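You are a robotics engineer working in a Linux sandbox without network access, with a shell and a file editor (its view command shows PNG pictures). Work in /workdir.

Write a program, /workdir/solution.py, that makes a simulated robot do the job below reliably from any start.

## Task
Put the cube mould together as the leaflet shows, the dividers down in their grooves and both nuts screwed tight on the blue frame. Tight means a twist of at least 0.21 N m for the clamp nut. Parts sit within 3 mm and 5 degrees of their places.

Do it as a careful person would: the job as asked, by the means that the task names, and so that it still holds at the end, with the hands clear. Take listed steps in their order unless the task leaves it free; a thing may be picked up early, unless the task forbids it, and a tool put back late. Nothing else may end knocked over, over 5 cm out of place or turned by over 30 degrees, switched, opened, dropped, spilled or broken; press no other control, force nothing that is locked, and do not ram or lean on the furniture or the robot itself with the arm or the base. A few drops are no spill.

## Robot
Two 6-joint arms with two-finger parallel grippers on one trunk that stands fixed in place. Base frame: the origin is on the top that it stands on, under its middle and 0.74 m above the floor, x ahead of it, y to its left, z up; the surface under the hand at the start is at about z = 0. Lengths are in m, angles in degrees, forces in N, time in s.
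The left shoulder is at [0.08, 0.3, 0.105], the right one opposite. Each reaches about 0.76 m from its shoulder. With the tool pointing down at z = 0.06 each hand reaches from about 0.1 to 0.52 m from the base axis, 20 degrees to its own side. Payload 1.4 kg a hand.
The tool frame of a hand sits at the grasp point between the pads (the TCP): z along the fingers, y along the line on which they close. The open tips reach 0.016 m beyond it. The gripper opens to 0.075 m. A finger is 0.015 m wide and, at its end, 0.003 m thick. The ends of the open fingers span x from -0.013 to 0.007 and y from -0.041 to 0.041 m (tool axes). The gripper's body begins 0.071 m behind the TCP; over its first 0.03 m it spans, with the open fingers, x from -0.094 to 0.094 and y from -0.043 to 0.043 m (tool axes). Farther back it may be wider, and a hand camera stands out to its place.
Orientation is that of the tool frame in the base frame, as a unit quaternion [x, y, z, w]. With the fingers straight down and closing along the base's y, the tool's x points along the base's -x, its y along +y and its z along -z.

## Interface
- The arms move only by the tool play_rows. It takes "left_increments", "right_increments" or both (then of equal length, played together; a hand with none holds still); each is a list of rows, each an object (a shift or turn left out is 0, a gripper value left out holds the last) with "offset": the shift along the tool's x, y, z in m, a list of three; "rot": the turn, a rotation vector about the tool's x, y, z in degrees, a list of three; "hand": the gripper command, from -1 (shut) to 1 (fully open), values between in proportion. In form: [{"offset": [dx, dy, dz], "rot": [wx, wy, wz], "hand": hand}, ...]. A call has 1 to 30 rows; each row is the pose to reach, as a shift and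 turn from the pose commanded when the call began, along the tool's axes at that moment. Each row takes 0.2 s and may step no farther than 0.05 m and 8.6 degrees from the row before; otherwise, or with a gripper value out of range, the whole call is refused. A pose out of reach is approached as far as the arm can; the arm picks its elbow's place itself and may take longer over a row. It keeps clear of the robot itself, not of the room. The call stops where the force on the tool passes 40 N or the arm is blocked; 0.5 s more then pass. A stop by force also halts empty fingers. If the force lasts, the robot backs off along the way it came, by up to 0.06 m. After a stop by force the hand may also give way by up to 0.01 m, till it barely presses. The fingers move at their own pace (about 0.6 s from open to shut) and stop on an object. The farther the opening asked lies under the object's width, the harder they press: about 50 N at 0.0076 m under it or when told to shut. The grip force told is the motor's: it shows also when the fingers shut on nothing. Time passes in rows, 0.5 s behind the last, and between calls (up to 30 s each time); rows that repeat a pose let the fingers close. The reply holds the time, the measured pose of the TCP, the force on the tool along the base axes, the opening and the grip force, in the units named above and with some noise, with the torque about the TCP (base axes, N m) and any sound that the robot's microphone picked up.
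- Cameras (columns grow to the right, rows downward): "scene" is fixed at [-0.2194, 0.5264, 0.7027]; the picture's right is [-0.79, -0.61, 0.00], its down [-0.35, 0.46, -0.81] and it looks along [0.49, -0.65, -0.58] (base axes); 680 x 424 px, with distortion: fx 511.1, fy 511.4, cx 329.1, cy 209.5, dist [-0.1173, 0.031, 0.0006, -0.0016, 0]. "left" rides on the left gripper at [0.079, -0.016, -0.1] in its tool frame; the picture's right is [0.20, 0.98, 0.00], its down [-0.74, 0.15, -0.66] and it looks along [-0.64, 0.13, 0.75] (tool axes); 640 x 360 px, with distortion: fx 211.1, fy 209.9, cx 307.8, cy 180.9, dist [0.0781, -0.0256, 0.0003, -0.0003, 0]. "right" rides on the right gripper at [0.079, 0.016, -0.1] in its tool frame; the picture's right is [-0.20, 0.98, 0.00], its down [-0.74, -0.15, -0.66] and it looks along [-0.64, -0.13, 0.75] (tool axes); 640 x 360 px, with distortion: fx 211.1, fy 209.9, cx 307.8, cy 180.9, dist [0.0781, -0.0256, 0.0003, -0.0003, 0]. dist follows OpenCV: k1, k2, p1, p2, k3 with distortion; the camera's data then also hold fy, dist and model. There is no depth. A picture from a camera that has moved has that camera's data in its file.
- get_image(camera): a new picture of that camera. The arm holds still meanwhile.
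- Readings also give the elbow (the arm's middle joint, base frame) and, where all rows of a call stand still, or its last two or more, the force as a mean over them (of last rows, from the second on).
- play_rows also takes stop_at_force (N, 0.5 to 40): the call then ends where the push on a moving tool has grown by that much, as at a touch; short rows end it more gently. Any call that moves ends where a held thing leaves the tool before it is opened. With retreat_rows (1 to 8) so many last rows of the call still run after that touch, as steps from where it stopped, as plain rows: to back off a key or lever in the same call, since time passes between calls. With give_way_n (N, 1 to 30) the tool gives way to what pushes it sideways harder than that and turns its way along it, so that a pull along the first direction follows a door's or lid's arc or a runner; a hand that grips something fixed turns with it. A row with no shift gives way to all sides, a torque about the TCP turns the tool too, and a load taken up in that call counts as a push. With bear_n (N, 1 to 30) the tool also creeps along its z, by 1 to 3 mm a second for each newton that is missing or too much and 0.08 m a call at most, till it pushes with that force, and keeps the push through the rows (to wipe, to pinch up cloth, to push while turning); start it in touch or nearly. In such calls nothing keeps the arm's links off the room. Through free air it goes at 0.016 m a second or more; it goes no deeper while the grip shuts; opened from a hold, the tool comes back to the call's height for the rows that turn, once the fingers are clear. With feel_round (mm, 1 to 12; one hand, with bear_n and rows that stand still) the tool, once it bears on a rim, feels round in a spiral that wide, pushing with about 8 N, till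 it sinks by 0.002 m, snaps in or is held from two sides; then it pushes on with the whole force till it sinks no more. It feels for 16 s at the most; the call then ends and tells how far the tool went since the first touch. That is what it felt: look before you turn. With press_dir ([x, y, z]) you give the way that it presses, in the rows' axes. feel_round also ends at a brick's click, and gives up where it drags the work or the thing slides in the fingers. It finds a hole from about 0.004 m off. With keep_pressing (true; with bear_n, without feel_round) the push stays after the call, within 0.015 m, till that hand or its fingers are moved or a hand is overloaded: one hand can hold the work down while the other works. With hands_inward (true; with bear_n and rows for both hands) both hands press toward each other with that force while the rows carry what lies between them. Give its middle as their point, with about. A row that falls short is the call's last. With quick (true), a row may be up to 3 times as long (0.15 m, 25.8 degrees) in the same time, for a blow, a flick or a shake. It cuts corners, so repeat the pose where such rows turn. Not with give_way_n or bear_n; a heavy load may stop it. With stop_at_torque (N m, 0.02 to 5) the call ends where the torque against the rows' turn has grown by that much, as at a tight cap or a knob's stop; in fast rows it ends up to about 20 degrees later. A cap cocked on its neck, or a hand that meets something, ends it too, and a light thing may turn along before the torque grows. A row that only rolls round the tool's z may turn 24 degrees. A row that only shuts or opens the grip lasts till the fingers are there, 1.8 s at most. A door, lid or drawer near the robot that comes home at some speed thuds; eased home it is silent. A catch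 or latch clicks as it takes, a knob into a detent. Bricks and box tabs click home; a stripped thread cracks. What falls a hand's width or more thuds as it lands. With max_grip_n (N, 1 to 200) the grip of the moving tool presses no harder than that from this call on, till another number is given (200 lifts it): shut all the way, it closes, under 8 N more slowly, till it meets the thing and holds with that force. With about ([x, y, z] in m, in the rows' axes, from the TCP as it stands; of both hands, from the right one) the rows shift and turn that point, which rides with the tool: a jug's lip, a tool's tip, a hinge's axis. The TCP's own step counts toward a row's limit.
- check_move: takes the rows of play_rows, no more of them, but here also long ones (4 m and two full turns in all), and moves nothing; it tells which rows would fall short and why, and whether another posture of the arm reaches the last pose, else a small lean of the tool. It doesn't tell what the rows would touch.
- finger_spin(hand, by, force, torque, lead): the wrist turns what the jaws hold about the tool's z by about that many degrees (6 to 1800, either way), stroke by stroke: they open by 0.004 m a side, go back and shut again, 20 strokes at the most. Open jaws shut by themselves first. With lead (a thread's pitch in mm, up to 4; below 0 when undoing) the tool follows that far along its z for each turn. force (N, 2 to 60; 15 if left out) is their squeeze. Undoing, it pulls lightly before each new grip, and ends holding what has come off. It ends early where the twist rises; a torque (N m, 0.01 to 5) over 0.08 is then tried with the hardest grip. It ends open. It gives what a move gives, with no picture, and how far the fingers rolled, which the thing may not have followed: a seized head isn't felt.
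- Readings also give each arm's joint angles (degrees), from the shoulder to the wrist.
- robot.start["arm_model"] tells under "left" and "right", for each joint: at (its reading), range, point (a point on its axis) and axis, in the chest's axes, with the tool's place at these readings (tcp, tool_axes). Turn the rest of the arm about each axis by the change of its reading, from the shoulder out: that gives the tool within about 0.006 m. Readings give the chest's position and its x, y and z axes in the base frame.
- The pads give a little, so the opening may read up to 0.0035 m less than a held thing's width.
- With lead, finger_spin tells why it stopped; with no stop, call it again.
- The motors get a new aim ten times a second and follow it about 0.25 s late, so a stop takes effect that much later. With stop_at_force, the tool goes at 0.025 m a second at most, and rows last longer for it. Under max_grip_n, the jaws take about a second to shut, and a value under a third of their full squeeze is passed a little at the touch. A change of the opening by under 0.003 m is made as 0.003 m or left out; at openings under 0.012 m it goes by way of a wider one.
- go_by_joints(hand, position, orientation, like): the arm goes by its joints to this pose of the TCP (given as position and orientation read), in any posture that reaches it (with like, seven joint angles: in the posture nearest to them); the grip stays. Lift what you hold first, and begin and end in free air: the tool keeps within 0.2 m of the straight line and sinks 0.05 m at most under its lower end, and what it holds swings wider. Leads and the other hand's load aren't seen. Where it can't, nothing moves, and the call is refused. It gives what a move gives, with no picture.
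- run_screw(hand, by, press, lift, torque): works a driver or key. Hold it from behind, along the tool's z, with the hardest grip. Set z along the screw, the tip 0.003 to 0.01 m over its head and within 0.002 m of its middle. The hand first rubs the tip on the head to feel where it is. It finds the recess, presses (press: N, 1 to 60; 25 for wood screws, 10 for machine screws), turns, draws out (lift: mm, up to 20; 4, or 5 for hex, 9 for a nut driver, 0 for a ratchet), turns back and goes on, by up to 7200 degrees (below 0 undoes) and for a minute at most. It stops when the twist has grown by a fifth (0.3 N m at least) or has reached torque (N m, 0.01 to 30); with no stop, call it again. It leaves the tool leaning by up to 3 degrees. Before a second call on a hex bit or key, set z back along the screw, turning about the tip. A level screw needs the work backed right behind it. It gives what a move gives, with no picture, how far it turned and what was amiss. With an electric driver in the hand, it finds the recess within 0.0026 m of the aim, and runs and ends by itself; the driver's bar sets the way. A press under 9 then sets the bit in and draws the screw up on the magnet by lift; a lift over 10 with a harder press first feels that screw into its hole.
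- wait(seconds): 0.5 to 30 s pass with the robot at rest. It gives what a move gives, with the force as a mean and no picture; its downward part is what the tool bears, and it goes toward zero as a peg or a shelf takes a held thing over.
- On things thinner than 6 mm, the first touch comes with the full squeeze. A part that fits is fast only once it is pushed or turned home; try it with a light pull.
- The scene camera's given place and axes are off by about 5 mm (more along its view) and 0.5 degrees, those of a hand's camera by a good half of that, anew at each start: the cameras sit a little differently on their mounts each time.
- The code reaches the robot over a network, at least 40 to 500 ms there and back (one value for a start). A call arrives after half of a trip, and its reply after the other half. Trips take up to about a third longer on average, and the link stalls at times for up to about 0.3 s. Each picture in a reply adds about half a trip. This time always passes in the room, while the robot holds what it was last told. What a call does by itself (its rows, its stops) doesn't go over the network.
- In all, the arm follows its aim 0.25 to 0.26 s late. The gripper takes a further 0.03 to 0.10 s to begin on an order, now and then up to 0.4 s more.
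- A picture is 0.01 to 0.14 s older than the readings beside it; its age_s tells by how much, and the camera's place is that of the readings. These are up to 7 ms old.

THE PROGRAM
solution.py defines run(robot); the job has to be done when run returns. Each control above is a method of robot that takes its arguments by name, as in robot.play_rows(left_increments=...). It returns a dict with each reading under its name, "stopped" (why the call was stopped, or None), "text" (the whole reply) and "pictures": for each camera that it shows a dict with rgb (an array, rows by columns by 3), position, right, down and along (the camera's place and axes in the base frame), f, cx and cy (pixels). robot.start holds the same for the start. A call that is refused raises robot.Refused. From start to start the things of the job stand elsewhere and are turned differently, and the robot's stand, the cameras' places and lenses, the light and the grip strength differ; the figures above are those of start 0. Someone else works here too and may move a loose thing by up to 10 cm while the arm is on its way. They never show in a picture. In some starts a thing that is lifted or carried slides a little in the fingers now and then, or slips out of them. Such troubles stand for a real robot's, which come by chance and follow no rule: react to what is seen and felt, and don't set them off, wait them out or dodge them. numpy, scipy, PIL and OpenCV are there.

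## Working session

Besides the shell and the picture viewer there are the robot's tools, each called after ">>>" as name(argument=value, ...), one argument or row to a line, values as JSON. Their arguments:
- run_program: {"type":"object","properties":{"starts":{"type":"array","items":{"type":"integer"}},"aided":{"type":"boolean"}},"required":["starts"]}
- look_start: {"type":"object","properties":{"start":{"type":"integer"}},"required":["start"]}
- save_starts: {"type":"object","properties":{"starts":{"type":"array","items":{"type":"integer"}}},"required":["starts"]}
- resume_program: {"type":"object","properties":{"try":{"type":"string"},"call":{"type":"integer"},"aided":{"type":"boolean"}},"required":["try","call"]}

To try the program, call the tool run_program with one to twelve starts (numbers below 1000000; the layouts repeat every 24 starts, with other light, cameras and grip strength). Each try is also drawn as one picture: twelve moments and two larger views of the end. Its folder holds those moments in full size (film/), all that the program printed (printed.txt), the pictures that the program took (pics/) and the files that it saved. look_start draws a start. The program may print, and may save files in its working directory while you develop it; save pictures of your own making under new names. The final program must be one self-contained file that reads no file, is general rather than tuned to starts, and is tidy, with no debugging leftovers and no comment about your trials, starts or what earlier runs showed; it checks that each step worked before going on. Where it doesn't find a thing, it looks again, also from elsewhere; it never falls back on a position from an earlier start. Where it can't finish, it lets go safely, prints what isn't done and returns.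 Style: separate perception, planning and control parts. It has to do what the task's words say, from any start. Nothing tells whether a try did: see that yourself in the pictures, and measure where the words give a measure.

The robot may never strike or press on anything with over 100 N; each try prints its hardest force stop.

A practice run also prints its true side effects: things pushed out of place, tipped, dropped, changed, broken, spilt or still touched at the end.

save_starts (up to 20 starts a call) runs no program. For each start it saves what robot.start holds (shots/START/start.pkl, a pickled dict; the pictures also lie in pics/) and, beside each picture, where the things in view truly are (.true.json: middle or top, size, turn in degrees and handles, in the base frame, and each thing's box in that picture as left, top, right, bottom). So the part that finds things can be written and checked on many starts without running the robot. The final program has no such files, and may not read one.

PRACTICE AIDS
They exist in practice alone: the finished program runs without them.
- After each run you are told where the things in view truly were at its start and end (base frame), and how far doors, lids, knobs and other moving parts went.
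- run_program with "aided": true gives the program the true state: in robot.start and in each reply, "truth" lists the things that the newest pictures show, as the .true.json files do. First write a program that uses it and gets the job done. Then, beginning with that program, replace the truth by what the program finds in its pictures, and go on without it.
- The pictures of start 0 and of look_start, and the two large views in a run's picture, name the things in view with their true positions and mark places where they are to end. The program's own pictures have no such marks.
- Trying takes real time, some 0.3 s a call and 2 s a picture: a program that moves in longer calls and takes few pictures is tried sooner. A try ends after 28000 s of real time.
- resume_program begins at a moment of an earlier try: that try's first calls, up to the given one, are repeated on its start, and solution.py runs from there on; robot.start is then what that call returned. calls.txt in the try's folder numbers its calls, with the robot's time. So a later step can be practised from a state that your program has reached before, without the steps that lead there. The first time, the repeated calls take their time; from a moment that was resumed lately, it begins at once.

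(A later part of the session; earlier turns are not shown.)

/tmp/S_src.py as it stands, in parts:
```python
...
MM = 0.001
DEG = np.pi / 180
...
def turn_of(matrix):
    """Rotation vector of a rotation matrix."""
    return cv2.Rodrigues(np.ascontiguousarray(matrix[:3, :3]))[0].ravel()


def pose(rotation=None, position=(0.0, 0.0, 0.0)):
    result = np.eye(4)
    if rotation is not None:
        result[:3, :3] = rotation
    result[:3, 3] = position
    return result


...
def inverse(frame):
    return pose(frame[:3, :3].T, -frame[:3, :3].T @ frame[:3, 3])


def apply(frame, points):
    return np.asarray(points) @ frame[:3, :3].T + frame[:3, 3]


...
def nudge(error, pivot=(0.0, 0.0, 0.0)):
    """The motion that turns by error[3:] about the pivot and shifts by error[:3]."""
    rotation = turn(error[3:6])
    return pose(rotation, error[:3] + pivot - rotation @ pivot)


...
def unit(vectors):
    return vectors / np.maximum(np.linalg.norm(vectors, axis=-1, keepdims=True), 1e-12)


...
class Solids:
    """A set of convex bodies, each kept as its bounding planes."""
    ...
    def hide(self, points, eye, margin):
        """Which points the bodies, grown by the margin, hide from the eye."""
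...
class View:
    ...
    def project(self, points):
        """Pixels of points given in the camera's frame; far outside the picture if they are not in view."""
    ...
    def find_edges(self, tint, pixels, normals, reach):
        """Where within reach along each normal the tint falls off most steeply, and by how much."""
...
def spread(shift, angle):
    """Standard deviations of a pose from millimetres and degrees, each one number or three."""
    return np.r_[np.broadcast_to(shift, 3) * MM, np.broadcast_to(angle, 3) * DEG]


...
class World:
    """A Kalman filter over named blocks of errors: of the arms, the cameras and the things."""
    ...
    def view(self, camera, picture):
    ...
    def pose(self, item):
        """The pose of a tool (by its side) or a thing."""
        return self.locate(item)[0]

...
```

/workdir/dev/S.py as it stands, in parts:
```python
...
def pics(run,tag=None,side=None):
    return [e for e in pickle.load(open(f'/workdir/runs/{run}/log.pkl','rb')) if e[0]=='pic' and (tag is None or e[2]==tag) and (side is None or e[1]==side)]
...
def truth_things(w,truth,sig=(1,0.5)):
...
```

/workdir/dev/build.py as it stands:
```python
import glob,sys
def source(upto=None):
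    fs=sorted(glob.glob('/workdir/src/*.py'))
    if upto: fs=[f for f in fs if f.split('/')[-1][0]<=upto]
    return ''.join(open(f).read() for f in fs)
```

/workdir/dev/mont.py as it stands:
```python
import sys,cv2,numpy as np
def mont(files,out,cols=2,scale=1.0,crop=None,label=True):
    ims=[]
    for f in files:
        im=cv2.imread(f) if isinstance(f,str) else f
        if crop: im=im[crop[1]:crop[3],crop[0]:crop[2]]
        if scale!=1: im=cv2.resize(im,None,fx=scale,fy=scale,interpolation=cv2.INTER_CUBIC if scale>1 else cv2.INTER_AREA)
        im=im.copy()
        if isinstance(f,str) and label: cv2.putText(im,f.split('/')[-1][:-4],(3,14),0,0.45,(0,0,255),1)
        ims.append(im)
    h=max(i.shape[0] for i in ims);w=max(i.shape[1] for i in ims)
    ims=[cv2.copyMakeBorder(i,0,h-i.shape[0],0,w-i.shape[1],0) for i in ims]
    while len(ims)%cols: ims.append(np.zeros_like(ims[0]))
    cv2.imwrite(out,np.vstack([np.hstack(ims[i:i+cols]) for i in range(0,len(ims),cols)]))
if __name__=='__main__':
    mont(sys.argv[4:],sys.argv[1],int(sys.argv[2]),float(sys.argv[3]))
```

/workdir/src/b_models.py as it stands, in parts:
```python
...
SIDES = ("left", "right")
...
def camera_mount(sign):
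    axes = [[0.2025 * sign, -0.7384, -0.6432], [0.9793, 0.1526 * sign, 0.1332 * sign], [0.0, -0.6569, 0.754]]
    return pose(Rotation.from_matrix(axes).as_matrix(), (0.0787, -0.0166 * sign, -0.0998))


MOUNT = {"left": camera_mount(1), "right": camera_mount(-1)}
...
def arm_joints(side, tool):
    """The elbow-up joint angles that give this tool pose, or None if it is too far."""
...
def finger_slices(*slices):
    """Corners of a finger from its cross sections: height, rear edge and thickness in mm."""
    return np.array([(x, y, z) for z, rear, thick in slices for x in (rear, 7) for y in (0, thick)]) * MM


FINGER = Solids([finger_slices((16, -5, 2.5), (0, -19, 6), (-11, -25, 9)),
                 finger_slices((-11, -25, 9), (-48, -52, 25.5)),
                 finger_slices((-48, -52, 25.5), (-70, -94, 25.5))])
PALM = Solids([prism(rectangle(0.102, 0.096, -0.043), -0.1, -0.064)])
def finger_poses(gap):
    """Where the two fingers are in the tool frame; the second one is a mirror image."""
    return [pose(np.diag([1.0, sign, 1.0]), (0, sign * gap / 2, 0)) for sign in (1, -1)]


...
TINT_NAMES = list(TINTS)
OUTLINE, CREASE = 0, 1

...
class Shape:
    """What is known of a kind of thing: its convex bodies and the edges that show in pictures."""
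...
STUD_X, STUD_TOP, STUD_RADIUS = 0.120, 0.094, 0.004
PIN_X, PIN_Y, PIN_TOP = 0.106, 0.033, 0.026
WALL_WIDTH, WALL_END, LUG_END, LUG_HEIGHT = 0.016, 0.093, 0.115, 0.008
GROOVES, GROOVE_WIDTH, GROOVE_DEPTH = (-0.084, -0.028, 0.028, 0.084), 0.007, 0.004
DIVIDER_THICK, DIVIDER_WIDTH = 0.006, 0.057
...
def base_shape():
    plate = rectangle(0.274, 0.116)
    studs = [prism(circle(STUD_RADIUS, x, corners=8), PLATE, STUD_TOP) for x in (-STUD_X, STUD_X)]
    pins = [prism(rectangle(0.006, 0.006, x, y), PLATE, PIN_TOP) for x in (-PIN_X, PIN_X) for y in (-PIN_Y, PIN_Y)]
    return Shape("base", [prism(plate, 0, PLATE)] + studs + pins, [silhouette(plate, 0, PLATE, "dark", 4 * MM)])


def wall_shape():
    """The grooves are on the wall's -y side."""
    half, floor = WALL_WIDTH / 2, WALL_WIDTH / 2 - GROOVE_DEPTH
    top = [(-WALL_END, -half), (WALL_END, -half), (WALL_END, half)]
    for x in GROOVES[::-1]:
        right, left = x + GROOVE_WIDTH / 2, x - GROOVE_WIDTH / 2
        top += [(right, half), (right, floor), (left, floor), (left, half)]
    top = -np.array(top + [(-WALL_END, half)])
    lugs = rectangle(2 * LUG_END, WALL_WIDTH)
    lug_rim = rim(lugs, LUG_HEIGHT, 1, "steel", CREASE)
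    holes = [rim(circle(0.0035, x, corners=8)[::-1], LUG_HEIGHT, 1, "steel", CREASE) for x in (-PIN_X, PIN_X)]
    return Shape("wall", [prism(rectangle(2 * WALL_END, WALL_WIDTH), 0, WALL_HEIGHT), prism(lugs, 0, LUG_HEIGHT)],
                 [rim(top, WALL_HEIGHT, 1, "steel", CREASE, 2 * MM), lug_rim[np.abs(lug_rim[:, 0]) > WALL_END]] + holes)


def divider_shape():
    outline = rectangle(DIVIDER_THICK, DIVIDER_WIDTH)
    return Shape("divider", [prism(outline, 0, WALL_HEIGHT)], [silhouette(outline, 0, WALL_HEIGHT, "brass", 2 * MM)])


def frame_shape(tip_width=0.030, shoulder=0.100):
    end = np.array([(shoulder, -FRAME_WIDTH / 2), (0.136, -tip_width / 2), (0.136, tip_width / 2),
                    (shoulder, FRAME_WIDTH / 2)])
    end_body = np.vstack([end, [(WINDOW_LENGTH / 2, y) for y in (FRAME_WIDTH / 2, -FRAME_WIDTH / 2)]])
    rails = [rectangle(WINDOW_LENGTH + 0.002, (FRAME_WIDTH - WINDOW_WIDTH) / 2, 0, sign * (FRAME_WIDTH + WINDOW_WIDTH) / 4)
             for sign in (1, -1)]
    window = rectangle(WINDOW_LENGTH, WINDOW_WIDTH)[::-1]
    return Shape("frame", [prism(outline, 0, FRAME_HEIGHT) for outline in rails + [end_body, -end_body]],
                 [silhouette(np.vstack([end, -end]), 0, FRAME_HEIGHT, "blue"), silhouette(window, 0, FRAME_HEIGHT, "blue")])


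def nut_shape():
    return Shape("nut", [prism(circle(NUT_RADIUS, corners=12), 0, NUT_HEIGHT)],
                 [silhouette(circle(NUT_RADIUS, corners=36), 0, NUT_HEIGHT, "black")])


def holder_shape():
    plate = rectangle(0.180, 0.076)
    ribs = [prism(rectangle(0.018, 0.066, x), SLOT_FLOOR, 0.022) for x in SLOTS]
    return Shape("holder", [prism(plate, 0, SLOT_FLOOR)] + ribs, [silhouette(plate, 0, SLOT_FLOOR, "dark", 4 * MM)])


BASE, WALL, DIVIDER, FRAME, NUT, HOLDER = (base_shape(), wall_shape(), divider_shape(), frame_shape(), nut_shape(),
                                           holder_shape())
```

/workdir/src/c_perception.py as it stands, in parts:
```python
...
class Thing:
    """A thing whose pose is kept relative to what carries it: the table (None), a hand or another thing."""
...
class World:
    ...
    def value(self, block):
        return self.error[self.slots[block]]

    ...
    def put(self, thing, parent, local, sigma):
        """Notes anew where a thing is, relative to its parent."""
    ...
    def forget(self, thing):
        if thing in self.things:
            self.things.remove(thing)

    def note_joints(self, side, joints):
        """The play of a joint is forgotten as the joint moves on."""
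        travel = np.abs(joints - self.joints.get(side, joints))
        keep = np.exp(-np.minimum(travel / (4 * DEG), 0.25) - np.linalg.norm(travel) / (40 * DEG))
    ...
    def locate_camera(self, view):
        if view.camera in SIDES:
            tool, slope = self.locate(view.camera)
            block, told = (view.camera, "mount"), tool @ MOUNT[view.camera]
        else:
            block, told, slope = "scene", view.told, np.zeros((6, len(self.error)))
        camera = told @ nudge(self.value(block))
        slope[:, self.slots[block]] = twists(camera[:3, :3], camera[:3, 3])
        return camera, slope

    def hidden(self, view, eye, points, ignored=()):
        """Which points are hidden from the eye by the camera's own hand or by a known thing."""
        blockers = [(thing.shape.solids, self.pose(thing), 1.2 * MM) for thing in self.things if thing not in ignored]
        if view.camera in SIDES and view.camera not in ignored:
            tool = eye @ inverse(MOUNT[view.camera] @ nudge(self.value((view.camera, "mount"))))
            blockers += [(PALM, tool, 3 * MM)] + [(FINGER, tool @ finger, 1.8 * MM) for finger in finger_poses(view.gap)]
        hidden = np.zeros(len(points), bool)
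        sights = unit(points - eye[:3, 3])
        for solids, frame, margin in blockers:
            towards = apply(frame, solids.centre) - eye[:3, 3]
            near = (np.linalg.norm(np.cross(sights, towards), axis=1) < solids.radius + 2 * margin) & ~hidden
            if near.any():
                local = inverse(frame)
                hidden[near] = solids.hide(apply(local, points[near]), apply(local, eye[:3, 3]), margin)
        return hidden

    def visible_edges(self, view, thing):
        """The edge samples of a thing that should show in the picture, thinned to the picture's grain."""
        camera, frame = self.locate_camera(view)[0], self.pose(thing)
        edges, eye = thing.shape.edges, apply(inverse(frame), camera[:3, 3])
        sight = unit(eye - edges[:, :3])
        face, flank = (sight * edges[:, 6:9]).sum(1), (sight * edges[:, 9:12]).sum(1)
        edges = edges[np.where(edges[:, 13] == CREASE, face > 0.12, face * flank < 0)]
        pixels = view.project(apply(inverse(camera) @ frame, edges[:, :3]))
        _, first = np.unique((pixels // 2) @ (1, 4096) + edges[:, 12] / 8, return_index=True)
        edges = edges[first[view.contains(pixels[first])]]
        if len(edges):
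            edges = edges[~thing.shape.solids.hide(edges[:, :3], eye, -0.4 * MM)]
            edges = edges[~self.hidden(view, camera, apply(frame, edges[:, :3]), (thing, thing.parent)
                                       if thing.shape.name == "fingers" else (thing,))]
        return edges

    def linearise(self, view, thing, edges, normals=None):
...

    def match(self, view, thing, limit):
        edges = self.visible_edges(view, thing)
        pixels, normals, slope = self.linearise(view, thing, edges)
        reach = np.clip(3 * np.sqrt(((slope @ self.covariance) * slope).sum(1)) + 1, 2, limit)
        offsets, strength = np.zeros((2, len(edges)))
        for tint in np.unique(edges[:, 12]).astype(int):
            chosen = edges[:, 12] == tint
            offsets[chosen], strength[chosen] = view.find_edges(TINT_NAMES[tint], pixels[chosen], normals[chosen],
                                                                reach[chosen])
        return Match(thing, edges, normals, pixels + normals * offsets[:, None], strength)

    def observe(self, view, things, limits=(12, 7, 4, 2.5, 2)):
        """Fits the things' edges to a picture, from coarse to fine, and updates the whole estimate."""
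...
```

View /workdir/pics/m.png

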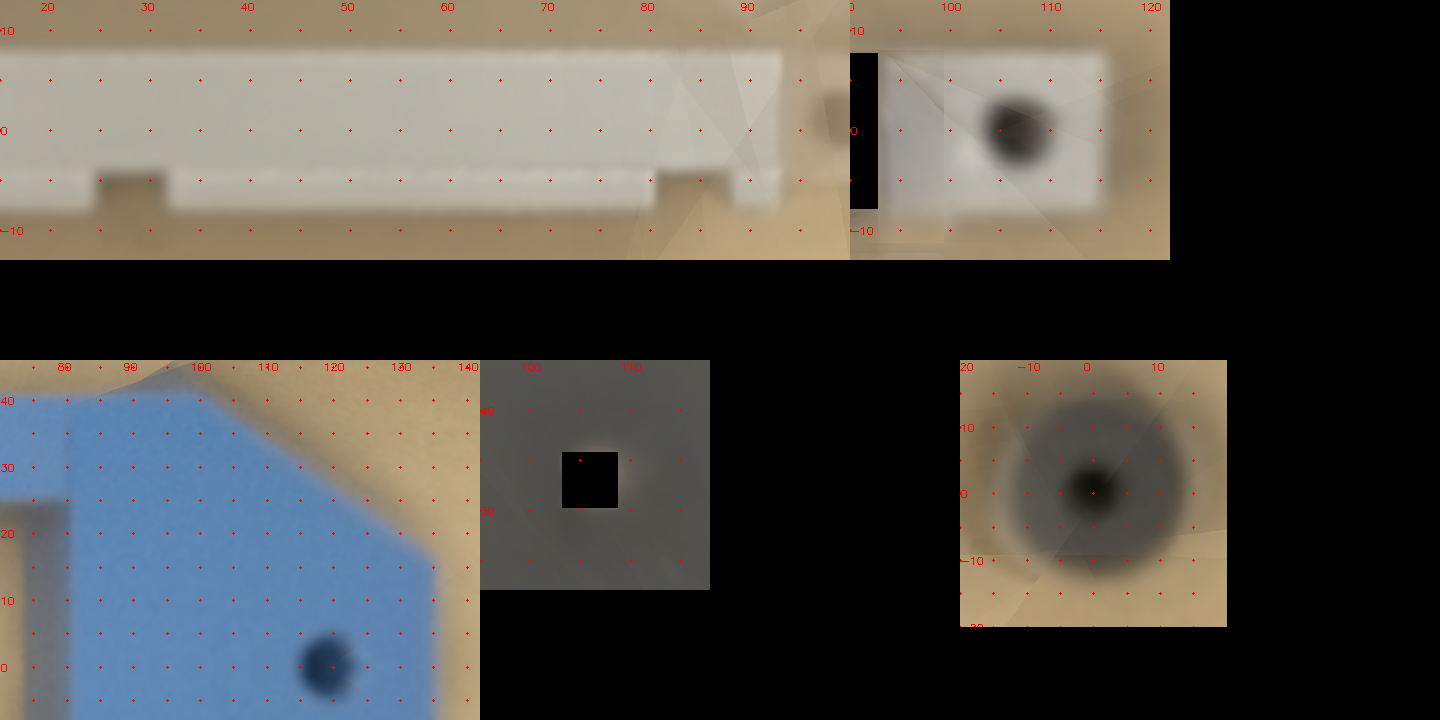

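```bash
cd /workdir; sed -i 's/PIN_X, PIN_Y, PIN_TOP = 0.106/PIN_X, PIN_Y, PIN_TOP = 0.107/; s/tip_width=0.030/tip_width=0.032/; s/0.084), 0.007, 0.004/0.084), 0.0072, 0.004/; s/circle(0.0035, x/circle(0.0036, x/' src/b_models.py
cat > dev/fingerfit.py <<'E'
from S import *
from scipy.optimize import least_squares
from scipy.sparse import lil_matrix
views=[]
for s in range(24):
    d=pickle.load(open(f'/workdir/shots/{s}/start.pkl','rb'))
    for side in SIDES:
        w=World();w.gaps={side:d[side+'_finger_gap']};views.append(w.view(side,d['pictures'][side]))
K0=np.array([[6.5,2.6,14],[5,5.5,1],[4,8.9,-10.5],[4.5,16,-28],[5,23.5,-46], [-1,0,15.5],[-7,0,12],[-18,0,1],[-30,0,-16],[-41,0,-35]])*MM
SEG=[(0,1),(1,2),(2,3),(3,4),(5,6),(6,7),(7,8),(8,9)]
def samples(K):
    P=[];Tn=[];O=[]
    for a,b in SEG:
        n=5 if (a,b)!=(5,6) else 3
        for u in (np.arange(n)+.5)/n: P.append(K[a]+u*(K[b]-K[a]));Tn.append(unit(K[b]-K[a]));O.append([0,1,0] if a<5 else [0,-1,0])
    return np.array(P),np.array(Tn),np.array(O,float)
def px(v,K,m,full=False):
    P,Tn,O=samples(K);C=inverse(MOUNT[v.camera]@nudge(m));out=[];N=[]
    for f in finger_poses(v.gap):
        p=v.project(apply(C@f,P));out.append(p)
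        if full:
            n=unit(v.project(apply(C@f,P+Tn*1e-4))-p)[:,::-1]*(1,-1);o=v.project(apply(C@f,P+O*1e-4))-p;N.append(n*np.sign((n*o).sum(1))[:,None])
    return (np.vstack(out),np.vstack(N)) if full else np.vstack(out)
K=K0.copy();M=np.zeros((48,7));sg=np.r_[spread(2.5,.35),.25]
for R in(9,6,4,2.5,2):
    meas=[]
    for v,m in zip(views,M):
        p,n=px(v,K,m[:6],True);o,s=v.find_edges('black',p,n,np.full(len(p),float(R)));meas.append((p+n*o[:,None],n,np.clip(s/0.05,0,1)))
    def res(x):
        Kk=K0+x[:30].reshape(10,3)*MM;out=[x[:30]/np.tile([4,1.5,4],10)*.1]
        for i,v in enumerate(views):
            m=x[30+7*i:37+7*i];t,n,wt=meas[i];r=(((t-px(v,Kk,m[:6]*sg[:6]))*n).sum(1)-m[6]*sg[6])*wt;c=max(.4,R/4)
            out+= [np.sign(r)*c*np.sqrt(np.log1p((r/c)**2)),m*0.5]
        return np.concatenate(out)
    n1=len(meas[0][0])+7;Sp=lil_matrix((30+48*n1,30+48*7),dtype=int);Sp[:,:30]=1
    for i in range(48): Sp[30+i*n1:30+(i+1)*n1,30+7*i:37+7*i]=1
    r=least_squares(res,np.r_[((K-K0)/MM).ravel(),(M/sg).ravel()],jac_sparsity=Sp,max_nfev=12,x_scale='jac');K=K0+r.x[:30].reshape(10,3)*MM;M=r.x[30:].reshape(48,7)*sg
    Rr=r.fun[30:].reshape(48,n1)[:,:-7];print(R,np.median(np.abs(Rr)))
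print((K/MM).round(2).tolist());print(np.median(Rr[0::2],0).round(1));print(np.median(Rr[1::2],0).round(1))
for k in(0,1):print('mean',M[k::2].mean(0)/np.r_[spread(1,1),1],'std',M[k::2].std(0)/np.r_[spread(1,1),1])
print(M[14:16]/np.r_[spread(1,1),1])
E
cd dev; time python3 fingerfit.py
```

```text
9 0.11005546739939168
6 0.09005479804074645
4 0.08170302013765368
2.5 0.07769269019360397
2 0.08165321607996534
[[10.06, 1.53, 4.88], [10.28, 7.24, -25.58], [9.74, 5.63, -16.02], [9.88, 15.86, -40.8], [9.56, 28.58, -71.64], [-2.76, -1.63, 7.07], [-0.71, -1.51, 11.04], [-13.45, -1.48, -2.99], [-23.35, -0.85, -14.41], [-40.03, 0.28, -32.9]]
[-0.7  0.   0.   0.  -0.  -0.  -0.1 -0.1 -0.1  0.   0.  -0.   0.  -0.  -0.   0.   0.1  0.  -0.   0.   0.1 -0.1 -0.  -0.   0.   0.1  0.   0.  -0.1 -0.  -0.  -0.  -0.
  0.1 -0.   0.   0.  -0.  -0.3  0.2  0.1 -0.  -0.1  0.   0.  -0.  -0.   0.1 -0.   0.  -0.  -0.  -0.1  0.   0.2 -0.4  0.   0.1  0.  -0.   0.  -0.  -0.   0.  -0.1  0.
  0.1  0.   0.   0.   0.  -0.   0.  -0.  -0.1 -0. ]
[-0.4  0.2  0.1 -0.  -0.1  0.   0.  -0.  -0.   0.  -0.  -0.  -0.  -0.  -0.   0.   0.2 -0.1  0.   0.1  0.  -0.   0.1 -0.  -0.  -0.  -0.1  0.  -0.1 -0.   0.  -0.1  0.
 -0.   0.   0.   0.1  0.  -0.7  0.2  0.1  0.1 -0.   0.  -0.  -0.1 -0.   0.1  0.   0.   0.  -0.  -0.  -0.  -0.1  0.   0.  -0.   0.  -0.   0.  -0.   0.  -0.   0.   0.
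  0.   0.   0.  -0.   0.   0.1 -0.  -0.  -0.   0. ]
mean [0.8366 0.0586 0.0716 0.0014 0.079  0.0472 0.0077] std [1.576  1.5473 2.9235 0.1068 0.0909 0.1424 0.0603]
mean [-0.4561  0.1186  0.1671 -0.0074  0.0285  0.0551 -0.0066] std [1.7524 1.2518 2.9723 0.1314 0.1226 0.1899 0.0728]
[[-0.9773  1.0958  0.1355  0.1789 -0.0301 -0.0028 -0.011 ]
 [-1.0838 -0.7256  2.0609 -0.0215 -0.1807 -0.1294 -0.1515]]
real	0m49.833s
user	0m49.675s
sys	0m0.264s
```

```bash
cd /workdir; cat > /tmp/t.py <<'E'
import sys;sys.path.insert(0,'/workdir/dev')
from S import *
for side in SIDES:
    Ms=[]
    for s in range(24):
        d=pickle.load(open(f'/workdir/shots/{s}/start.pkl','rb'));p=d['pictures'][side]
        C=pose(np.array([p['right'],p['down'],p['along']]).T,p['position']);m=d['arm_model'][side]
        T=pose(np.array(m['tool_axes']).T,np.array(m['tcp'])+[0,0,.105]);Ms.append((inverse(T)@C)[:3].ravel())
    print(np.mean(Ms,0),np.std(Ms,0))
E
python3 /tmp/t.py
```

```text
[ 0.2031 -0.7383 -0.6431  0.0786  0.9792  0.1531  0.1334 -0.0165 -0.0001 -0.6568  0.754  -0.0995] [0.0009 0.0006 0.0007 0.0006 0.0002 0.0011 0.0007 0.0005 0.0011 0.0007 0.0006 0.0001]
[-0.2027 -0.7385 -0.6431  0.0786  0.9792 -0.153  -0.133   0.0162 -0.0001 -0.6567  0.7541 -0.0996] [0.0008 0.0006 0.0006 0.0005 0.0002 0.0011 0.0008 0.0005 0.0011 0.0007 0.0006 0.0004]
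```

```bash
cd /workdir; python3 - <<'E'
s=open('src/b_models.py').read()
s=s.replace("[[0.2025 * sign, -0.7384, -0.6432], [0.9793, 0.1526 * sign, 0.1332 * sign], [0.0, -0.6569, 0.754]]","[[0.2029 * sign, -0.7384, -0.6431], [0.9792, 0.153 * sign, 0.1332 * sign], [0.0, -0.6568, 0.754]]").replace("(0.0787, -0.0166 * sign, -0.0998)","(0.0786, -0.0163 * sign, -0.0996)")
open('src/b_models.py','w').write(s)
E
cat > /tmp/t.py <<'E'
import sys;sys.path.insert(0,'/workdir/dev')
from S import *
for e in pics('006_start7','finger'):
    s=e[1];p=e[3];C=pose(np.array([p['right'],p['down'],p['along']]).T,p['position'])@inverse(MOUNT[s])
    print(e[6][s+'_position'],e[6][s+'_orientation'],C[:3,3],Rotation.from_matrix(C[:3,:3]).as_quat(),e[6][s+'_joint angles'],(arm_joints(s,C)/DEG).round(2))
E
python3 /tmp/t.py
python3 - <<'E'
s=open('/workdir/dev/fingerfit.py').read()
s=s.replace("K0=np.array","""owner=list(range(48))
for e in pics('006_start7','finger'):
    g=e[6][e[1]+'_finger_gap']
    if 0.015<g<0.07:
        w=World();w.gaps={e[1]:g}
        for _ in range(3): views.append(w.view(e[1],e[3]));owner.append(14+(e[1]=='right'))
K0=np.array""",1)
s=s.replace("for v,m in zip(views,M):","for v,m in zip(views,M[owner]):").replace("m=x[30+7*i:37+7*i];","m=x[30+7*owner[i]:37+7*owner[i]];").replace("m*0.5]","m*0.5*(i<48)]")
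s=s.replace("np.tile([4,1.5,4],10)*.1","np.tile([4,1.5,.02],10)*.3").replace("Sp=lil_matrix((30+48*n1","Sp=lil_matrix((30+len(views)*n1").replace("for i in range(48): Sp[30+i*n1:30+(i+1)*n1,30+7*i:37+7*i]=1","for i,o in enumerate(owner): Sp[30+i*n1:30+(i+1)*n1,30+7*o:37+7*o]=1").replace("reshape(48,n1)","reshape(-1,n1)").replace("for R in(9,6,4,2.5,2)","for R in(9,4,2.5)")
s=s.replace("print(np.median(Rr[0::2],0).round(1));print(np.median(Rr[1::2],0).round(1))","print(np.median(Rr[0:48],0).round(1));print(np.median(np.abs(Rr[48::3]),1))")
s=s.replace("[6.5,2.6,14]","[6.5,2.6,12]").replace("[-1,0,15.5],[-7,0,12]","[-2,0,15],[-7,0,11]")
open('/workdir/dev/fingerfit.py','w').write(s)
E
cd dev; python3 fingerfit.py
```

```text
[0.301, -0.5982, 0.1218] [0.0, 1.0, -0.001, 0.003] [ 0.3004 -0.5982  0.1219] [-0.0008  1.     -0.0018  0.0034] [-46.4, 32.3, 0.0, 63.8, 83.6, 89.8, -46.3] [-46.41  32.11 -26.07  -6.46   0.14  46.5 ]
[0.3004, -0.5983, 0.12] [0.001, 1.0, 0.001, 0.001] [ 0.2995 -0.5985  0.1199] [-0.0004  1.     -0.      0.0012] [-46.4, 32.5, 0.0, 63.8, 83.6, 89.9, -46.3] [-46.51  32.32 -25.89  -6.52   0.1   46.56]
[0.3006, -0.5981, 0.1201] [0.001, 1.0, 0.001, 0.001] [ 0.2997 -0.5983  0.12  ] [-0.0005  1.      0.0001  0.0012] [-46.4, 32.5, 0.0, 63.8, 83.7, 89.9, -46.3] [-46.48  32.3  -25.89  -6.5    0.11  46.54]
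[0.3007, -0.5981, 0.1202] [0.001, 1.0, 0.001, 0.001] [ 0.2998 -0.5983  0.12  ] [-0.0007  1.      0.      0.0013] [-46.4, 32.5, 0.0, 63.8, 83.7, 89.9, -46.3] [-46.47  32.31 -25.9   -6.5    0.11  46.54]
[0.3004, -0.5984, 0.1203] [0.001, 1.0, 0.001, 0.001] [ 0.2995 -0.5986  0.1201] [-0.0002  1.     -0.0001  0.0014] [-46.5, 32.5, 0.0, 63.7, 83.7, 89.9, -46.3] [-46.53  32.3  -25.92  -6.5    0.11  46.55]
[0.3006, -0.5983, 0.1204] [0.001, 1.0, 0.0, 0.002] [ 0.2997 -0.5985  0.1203] [-0.0004  1.     -0.0003  0.0016] [-46.4, 32.5, 0.0, 63.7, 83.7, 89.9, -46.3] [-46.49  32.3  -25.95  -6.49   0.11  46.54]
[0.301, 0.5996, 0.123] [0.002, 1.0, 0.002, 0.003] [0.3    0.5991 0.1229] [0.0004 1.     0.0017 0.0026] [-46.4, 32.6, 0.0, 63.0, 84.1, 90.0, -46.6] [ 46.51  32.34 -26.63  -6.05  -0.08 -46.55]
[0.3012, 0.6, 0.1228] [0.002, 1.0, 0.001, 0.002] [0.3002 0.5997 0.1228] [0.0001 1.     0.0005 0.0015] [-46.4, 32.9, 0.0, 62.6, 84.3, 90.0, -46.6] [ 46.55  32.71 -27.17  -5.71  -0.09 -46.57]
[0.3008, 0.5999, 0.1221] [0.001, 1.0, 0.0, 0.001] [0.2999 0.5996 0.1222] [-0.0003  1.     -0.0005  0.0009] [-46.5, 32.9, 0.0, 62.6, 84.4, 89.9, -46.6] [ 46.59  32.76 -27.11  -5.68  -0.11 -46.55]
[0.301, 0.5998, 0.1221] [0.001, 1.0, 0.0, 0.001] [0.3001 0.5995 0.1223] [ 0.      1.     -0.0003  0.0011] [-46.5, 32.9, 0.0, 62.7, 84.3, 89.9, -46.6] [ 46.56  32.76 -27.13  -5.7   -0.11 -46.56]
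[0.3007, 0.6001, 0.1221] [0.001, 1.0, 0.0, 0.001] [0.2998 0.5998 0.1222] [-0.0003  1.     -0.0002  0.0012] [-46.5, 32.9, 0.0, 62.7, 84.3, 89.9, -46.6] [ 46.62  32.75 -27.09  -5.74  -0.11 -46.59]
[0.3009, 0.5999, 0.1221] [0.001, 1.0, 0.0, 0.001] [0.3    0.5997 0.1222] [-0.      1.     -0.0002  0.0012] [-46.5, 32.9, 0.0, 62.7, 84.3, 89.9, -46.6] [ 46.58  32.76 -27.1   -5.73  -0.11 -46.58]
9 0.12960504100419884
4 0.09091472699579178
2.5 0.08085921679729967
[[6.46, 3.38, 12.0], [6.35, 5.44, 1.0], [6.41, 7.43, -10.51], [6.4, 14.71, -28.0], [6.32, 22.3, -46.0], [-5.85, 0.11, 15.0], [-9.25, 0.03, 11.0], [-18.37, 0.13, 1.0], [-33.87, 1.25, -16.0], [-51.18, 2.43, -35.0]]
[-0.  -0.  -0.  -0.  -0.  -0.   0.   0.  -0.   0.1 -0.  -0.1 -0.  -0.   0.   0.   0.   0.   0.   0.1 -0.  -0.  -0.  -0.  -0.  -0.   0.1 -0.  -0.1 -0.  -0.1 -0.   0.
  0.   0.   0.  -0.  -0.   0.   0.   0.   0.  -0.   0.   0.   0.   0.   0.1 -0.  -0.   0.  -0.  -0.   0.  -0.  -0.  -0.  -0.1  0.   0.  -0.   0.   0.   0.   0.1  0.
  0.  -0.   0.  -0.  -0.  -0.  -0.  -0.  -0.  -0. ]
[0.0975 0.115  0.0968 0.1087 0.1145 0.1501]
mean [-0.2031 -0.5023  0.3615  0.0174  0.1037  0.1262  0.0217] std [1.6408 1.6832 3.0031 0.1379 0.085  0.1546 0.0946]
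mean [ 0.4929 -0.5218  0.4816 -0.0221  0.0457 -0.0527  0.0132] std [1.8515 1.3498 3.0716 0.1092 0.1007 0.198  0.0775]
[[-1.9945  0.5137  0.7719  0.3937 -0.0248  0.1004  0.298 ]
 [-0.3892 -1.7669  2.2398 -0.1461 -0.0511 -0.1883 -0.0333]]
```

```bash
cd /workdir; python3 - <<'E'
s=open('src/b_models.py').read()
s=s.replace('''FINGER = Solids([finger_slices((16, -5, 2.5), (0, -19, 6), (-11, -25, 9)),
                 finger_slices((-11, -25, 9), (-48, -52, 25.5)),
                 finger_slices((-48, -52, 25.5), (-70, -94, 25.5))])''','''FINGER = Solids([finger_slices((16, -6, 2.7), (1, -18.5, 5.5), (-11, -29, 7.7)),
                 finger_slices((-11, -29, 7.7), (-52, -68, 25.5)),
                 finger_slices((-52, -68, 25.5), (-70, -94, 25.5))])''')
s=s.replace('''BASE, WALL, DIVIDER, FRAME, NUT, HOLDER = (base_shape(), wall_shape(), divider_shape(), frame_shape(), nut_shape(),
                                           holder_shape())
''','''def fingers_shape(gap):
    """Both fingers in the tool frame, with their outer front edges and inner rear edges."""
    lines = [(Y, [(6.45, 3.4, 12), (6.4, 5.45, 1), (6.4, 7.45, -10.5), (6.4, 14.7, -28), (6.3, 22.3, -46)]),
             (-Y, [(-5.85, 0.1, 15), (-9.25, 0.05, 11), (-18.4, 0.15, 1), (-33.9, 1.25, -16), (-51.2, 2.45, -35)])]
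    edges = [[*apply(finger, start + share * (end - start)), *finger[:3, :3] @ unit(end - start), 0, 0, 0,
              *finger[:3, :3] @ outward, TINT_NAMES.index("black"), ALWAYS]
             for finger in finger_poses(gap) for outward, line in lines
             for start, end in itertools.pairwise(np.array(line) * MM) for share in np.arange(0.1, 1, 0.2)]
    return Shape("fingers", [apply(finger, body) for finger in finger_poses(gap) for body in FINGER.bodies], edges)


BASE, WALL, DIVIDER = base_shape(), wall_shape(), divider_shape()
FRAME, NUT, HOLDER = frame_shape(), nut_shape(), holder_shape()
''').replace("OUTLINE, CREASE = 0, 1","OUTLINE, CREASE, ALWAYS = range(3)")
open('src/b_models.py','w').write(s)
s=open('src/c_perception.py').read()
s=s.replace('''        edges = edges[np.where(edges[:, 13] == CREASE, face > 0.12, face * flank < 0)]''','''        edges = edges[np.choose(edges[:, 13].astype(int), [face * flank < 0, face > 0.12, True])]''')
s=s.replace('''        if len(edges):
            edges = edges[~thing.shape.solids.hide(edges[:, :3], eye, -0.4 * MM)]
            edges = edges[~self.hidden(view, camera, apply(frame, edges[:, :3]), (thing, thing.parent)
                                       if thing.shape.name == "fingers" else (thing,))]
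        return edges
''','''        if thing.shape.name == "fingers":
            return edges
        edges = edges[~thing.shape.solids.hide(edges[:, :3], eye, -0.4 * MM)]
        return edges[~self.hidden(view, camera, apply(frame, edges[:, :3]), [thing])]
''').replace("if view.camera in SIDES and view.camera not in ignored:","if view.camera in SIDES:")
s=s.replace('''    def match(self, view''','''    def observe_fingers(self, view):
        """Finds out how the camera sits on its hand from the open fingers in its picture."""
        fingers = self.put(Thing(fingers_shape(view.gap)), view.camera, np.eye(4), spread(0.15, 0.1))
        match, = self.observe(view, [fingers])
        self.forget(fingers)
        return match

    def match(self, view''')
s=s.replace('''        if thing in self.things:
            self.things.remove(thing)
''','''        self.things.remove(thing)
        kept = np.setdiff1d(np.arange(len(self.error)), self.slots.pop(thing))
        self.error, self.covariance = self.error[kept], self.covariance[np.ix_(kept, kept)]
        self.slots = {block: np.searchsorted(kept, slots) for block, slots in self.slots.items()}
''')
open('src/c_perception.py','w').write(s)
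E
cat > /tmp/t.py <<'E'
import sys;sys.path.insert(0,'/workdir/dev')
from S import *
for src in('pic','read'):
    w=World();P=pics('005_start7');T=truth_things(w,P[0][4]);w.gaps={'left':.075,'right':.075}
    pl=[];sh=[]
    for rep in range(2):
      for i,e in enumerate(P):
        p=dict(e[3]);s=e[1]
        if src=='read':
            C=pose(Rotation.from_quat(e[6][s+'_orientation']).as_matrix(),e[6][s+'_position'])@MOUNT[s]
            p.update(position=C[:3,3],right=C[:3,0],down=C[:3,1],along=C[:3,2])
        v=w.view(s,p)
        if i%6==0 and rep==0: m=w.observe_fingers(v)
        c0=w.locate_camera(v)[0]
        ms=w.observe(v,T['base'],(24,12,7,4,2.5,2))
        if rep: pl.append(w.value((s,'play'))/DEG);c1=w.locate_camera(v)[0];sh.append(np.r_[(c1-c0)[:3,3]/MM,turn_of(c1[:3,:3]@c0[:3,:3].T)/DEG])
    print(src,np.std(pl,0),np.std(sh,0))
    for s in SIDES: print([(w.value((s,k))/sc).round(2) for k,sc in(('foot',spread(1,1)),('zero',DEG),('mount',spread(1,1)),('fringe',1))])
E
python3 /tmp/t.py
```

```text
pic [0.0917 0.0543 0.0545 0.0965 0.0803 0.1034] [0.4403 0.4365 0.3966 0.0769 0.0761 0.1562]
[array([ 4.77, -2.18, -3.6 ,  0.96, -0.13, -0.09]), array([-0.62, -0.23, -0.51,  2.32,  3.21, -3.9 ]), array([-2.24,  0.79, -0.07,  0.19,  0.02,  0.03]), array([-0.33,  0.  ,  0.  ,  0.  ,  0.  , -0.06])]
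[array([ 6.13, -0.2 , -3.09, -0.16, -1.42, -0.01]), array([ 0.25,  0.8 ,  0.12,  0.84, -0.46, -0.21]), array([-0.45, -1.79,  1.45, -0.5 , -0.03, -0.23]), array([-0.23,  0.  ,  0.  ,  0.  ,  0.  , -0.41])]
read [0.0932 0.0586 0.0599 0.0894 0.0829 0.097 ] [0.4759 0.3956 0.4424 0.0914 0.0844 0.1689]
[array([ 4.52, -2.54, -4.29,  0.87, -0.23, -0.09]), array([-0.62, -0.16, -0.55,  2.33,  3.21, -3.81]), array([-2.2 ,  0.82, -0.07,  0.21,  0.01,  0.03]), array([-0.33,  0.  ,  0.  ,  0.  ,  0.  , -0.06])]
[array([ 5.48,  0.04, -4.2 , -0.42, -1.2 ,  0.03]), array([ 0.17,  0.34, -0.12,  1.24, -0.43, -0.01]), array([-0.19, -1.74,  1.49, -0.47, -0.12, -0.22]), array([-0.21,  0.  ,  0.  ,  0.  ,  0.  , -0.4 ])]
```

```bash
cd /workdir; ls -la . src dev runs; wc -l src/* dev/*; cat src/a_geometry.py
```

```text
.:
total 44
drwxr-xr-x  8 agent agent 4096 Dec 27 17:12 .
drwxr-xr-x 22 root  root  4096 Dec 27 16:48 ..
drwxr-xr-x  2 agent agent 4096 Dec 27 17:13 dev
drwxr-xr-x  2 agent agent 4096 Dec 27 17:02 pics
drwxr-xr-x  6 agent agent 4096 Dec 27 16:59 runs
drwxr-xr-x 26 agent agent 4096 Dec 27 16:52 shots
-rw-r--r--  1 agent agent 7454 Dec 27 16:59 solution.py
drwxr-xr-x  2 agent agent 4096 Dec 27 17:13 src
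drwxr-xr-x  3 agent agent 4096 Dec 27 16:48 start0
-rw-r--r--  1 agent agent 1596 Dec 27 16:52 tools_show.py

dev:
total 64
drwxr-xr-x 2 agent agent 4096 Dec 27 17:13 .
drwxr-xr-x 8 agent agent 4096 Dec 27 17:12 ..
-rw-r--r-- 1 agent agent 1963 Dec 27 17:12 S.py
-rw-r--r-- 1 agent agent 3197 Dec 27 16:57 arm0.py
-rw-r--r-- 1 agent agent  193 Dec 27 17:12 build.py
-rw-r--r-- 1 agent agent  430 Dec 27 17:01 dv.py
-rw-r--r-- 1 agent agent 4347 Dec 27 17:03 edge.py
-rw-r--r-- 1 agent agent 3315 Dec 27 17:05 errfit.py
-rw-r--r-- 1 agent agent  831 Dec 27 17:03 errmodel.py
-rw-r--r-- 1 agent agent 2711 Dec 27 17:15 fingerfit.py
-rw-r--r-- 1 agent agent 1692 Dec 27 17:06 geo1.py
-rw-r--r-- 1 agent agent 2108 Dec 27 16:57 kin.py
-rw-r--r-- 1 agent agent 2409 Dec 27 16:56 kin0.py
-rw-r--r-- 1 agent agent 1751 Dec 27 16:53 lib0.py
-rw-r--r-- 1 agent agent  886 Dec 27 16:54 mont.py

runs:
total 24
drwxr-xr-x 6 agent agent 4096 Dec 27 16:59 .
drwxr-xr-x 8 agent agent 4096 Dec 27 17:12 ..
drwxr-xr-x 3 agent agent 4096 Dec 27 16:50 002_start1
drwxr-xr-x 4 agent agent 4096 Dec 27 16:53 004_start0
drwxr-xr-x 4 agent agent 4096 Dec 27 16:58 005_start7
drwxr-xr-x 4 agent agent 4096 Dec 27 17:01 006_start7

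src:
total 48
drwxr-xr-x 2 agent agent  4096 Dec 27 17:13 .
drwxr-xr-x 8 agent agent  4096 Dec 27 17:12 ..
-rw-r--r-- 1 agent agent  4746 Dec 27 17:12 a_geometry.py
-rw-r--r-- 1 agent agent  9646 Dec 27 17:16 b_models.py
-rw-r--r-- 1 agent agent 16691 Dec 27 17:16 c_perception.py
  144 src/a_geometry.py
  197 src/b_models.py
  319 src/c_perception.py
   35 dev/S.py
   55 dev/arm0.py
    5 dev/build.py
    8 dev/dv.py
   75 dev/edge.py
   62 dev/errfit.py
   13 dev/errmodel.py
   47 dev/fingerfit.py
   31 dev/geo1.py
   48 dev/kin.py
   45 dev/kin0.py
   33 dev/lib0.py
   16 dev/mont.py
 1133 total
"""Assembles the cube mould: two walls, four dividers, the filling frame and two clamp nuts.

The file has five parts: geometry, models (arm and things), perception, planning and control.
All lengths are in metres and all angles in radians. Poses are 4 x 4 matrices.
"""
import itertools
from functools import cached_property

import cv2
import numpy as np
from scipy.spatial import ConvexHull
from scipy.spatial.transform import Rotation

# ======================================================================================
# Geometry
# ======================================================================================

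MM = 0.001
DEG = np.pi / 180
X, Y, Z = np.eye(3)
DOWN = np.diag([-1.0, 1.0, -1.0])


def turn(vector):
    """Rotation matrix of a rotation vector."""
    return cv2.Rodrigues(np.asarray(vector, float))[0]


def turn_of(matrix):
    """Rotation vector of a rotation matrix."""
    return cv2.Rodrigues(np.ascontiguousarray(matrix[:3, :3]))[0].ravel()


def pose(rotation=None, position=(0.0, 0.0, 0.0)):
    result = np.eye(4)
    if rotation is not None:
        result[:3, :3] = rotation
    result[:3, 3] = position
    return result


def flat_pose(x, y, yaw, z=0.0):
    return pose(turn(Z * yaw), (x, y, z))


def inverse(frame):
    return pose(frame[:3, :3].T, -frame[:3, :3].T @ frame[:3, 3])


def apply(frame, points):
    return np.asarray(points) @ frame[:3, :3].T + frame[:3, 3]


def shifted(frame, shift):
    return pose(frame[:3, :3], frame[:3, 3] + shift)


def raised(frame, height):
    return shifted(frame, Z * height)


def nudge(error, pivot=(0.0, 0.0, 0.0)):
    """The motion that turns by error[3:] about the pivot and shifts by error[:3]."""
    rotation = turn(error[3:6])
    return pose(rotation, error[:3] + pivot - rotation @ pivot)


def blend(start, end, share):
    """The pose that lies the given share of the straight way from start to end."""
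    rotation = turn(share * turn_of(end[:3, :3] @ start[:3, :3].T)) @ start[:3, :3]
    return pose(rotation, start[:3, 3] + share * (end[:3, 3] - start[:3, 3]))


def separation(first, second):
    """Distance and angle between two poses."""
    return (np.linalg.norm(first[:3, 3] - second[:3, 3]),
            np.linalg.norm(turn_of(first[:3, :3].T @ second[:3, :3])))


def yaw_of(frame):
    return np.arctan2(frame[1, 0], frame[0, 0])


def tilt_of(frame):
    return np.arccos(np.clip(abs(frame[2, 2]), 0, 1))


def wrap(angle, period=2 * np.pi):
    return (angle + period / 2) % period - period / 2


def unit(vectors):
    return vectors / np.maximum(np.linalg.norm(vectors, axis=-1, keepdims=True), 1e-12)


def twists(axes, origin):
    """Twists (6 x 6) of shifts along and turns about three axes through a point."""
    result = np.zeros((6, 6))
    result[:3, :3] = result[3:, 3:] = axes
    result[:3, 3:] = np.cross(origin, axes.T).T
    return result


def rectangle(length, width, x=0.0, y=0.0):
    return np.array([(-1, -1), (1, -1), (1, 1), (-1, 1)]) * (length / 2, width / 2) + (x, y)


def circle(radius, x=0.0, y=0.0, corners=16):
    angles = np.arange(corners) * 2 * np.pi / corners
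    return np.c_[np.cos(angles), np.sin(angles)] * radius * (1 + 3.3 / corners ** 2) + (x, y)


def prism(outline, bottom, top):
    return np.array([(x, y, z) for x, y in outline for z in (bottom, top)])


class Solids:
    """A set of convex bodies, each kept as its bounding planes."""

    def __init__(self, bodies):
        self.bodies = [np.asarray(body, float) for body in bodies]
        planes = [np.unique(ConvexHull(body).equations.round(7), axis=0) for body in self.bodies]
        most = max(len(faces) for faces in planes)
        self.planes = np.array([np.resize(faces, (most, 4)) for faces in planes])
        self.corners = np.vstack(self.bodies)
        self.low, self.high = self.corners.min(0), self.corners.max(0)
        self.centre = (self.low + self.high) / 2
        self.radius = np.linalg.norm(self.high - self.centre)

    def distance(self, points):
        """A lower bound of each point's distance from the bodies, negative inside."""
        return (self.planes[..., :3] @ points.T + self.planes[..., 3:]).max(1).min(0)

    def hide(self, points, eye, margin):
        """Which points the bodies, grown by the margin, hide from the eye."""
        start = self.planes[..., :3] @ points.T + self.planes[..., 3:] - margin
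        end = (self.planes[..., :3] @ eye + self.planes[..., 3])[..., None] - margin
        slope = end - start
        crossing = -start / np.where(np.abs(slope) < 1e-12, 1e-12, slope)
        enter = np.where(slope < 0, crossing, 0).max(1).clip(0, None)
        leave = np.where(slope >= 0, crossing, 1).min(1).clip(None, 1)
        return (enter < leave).any(0)
```

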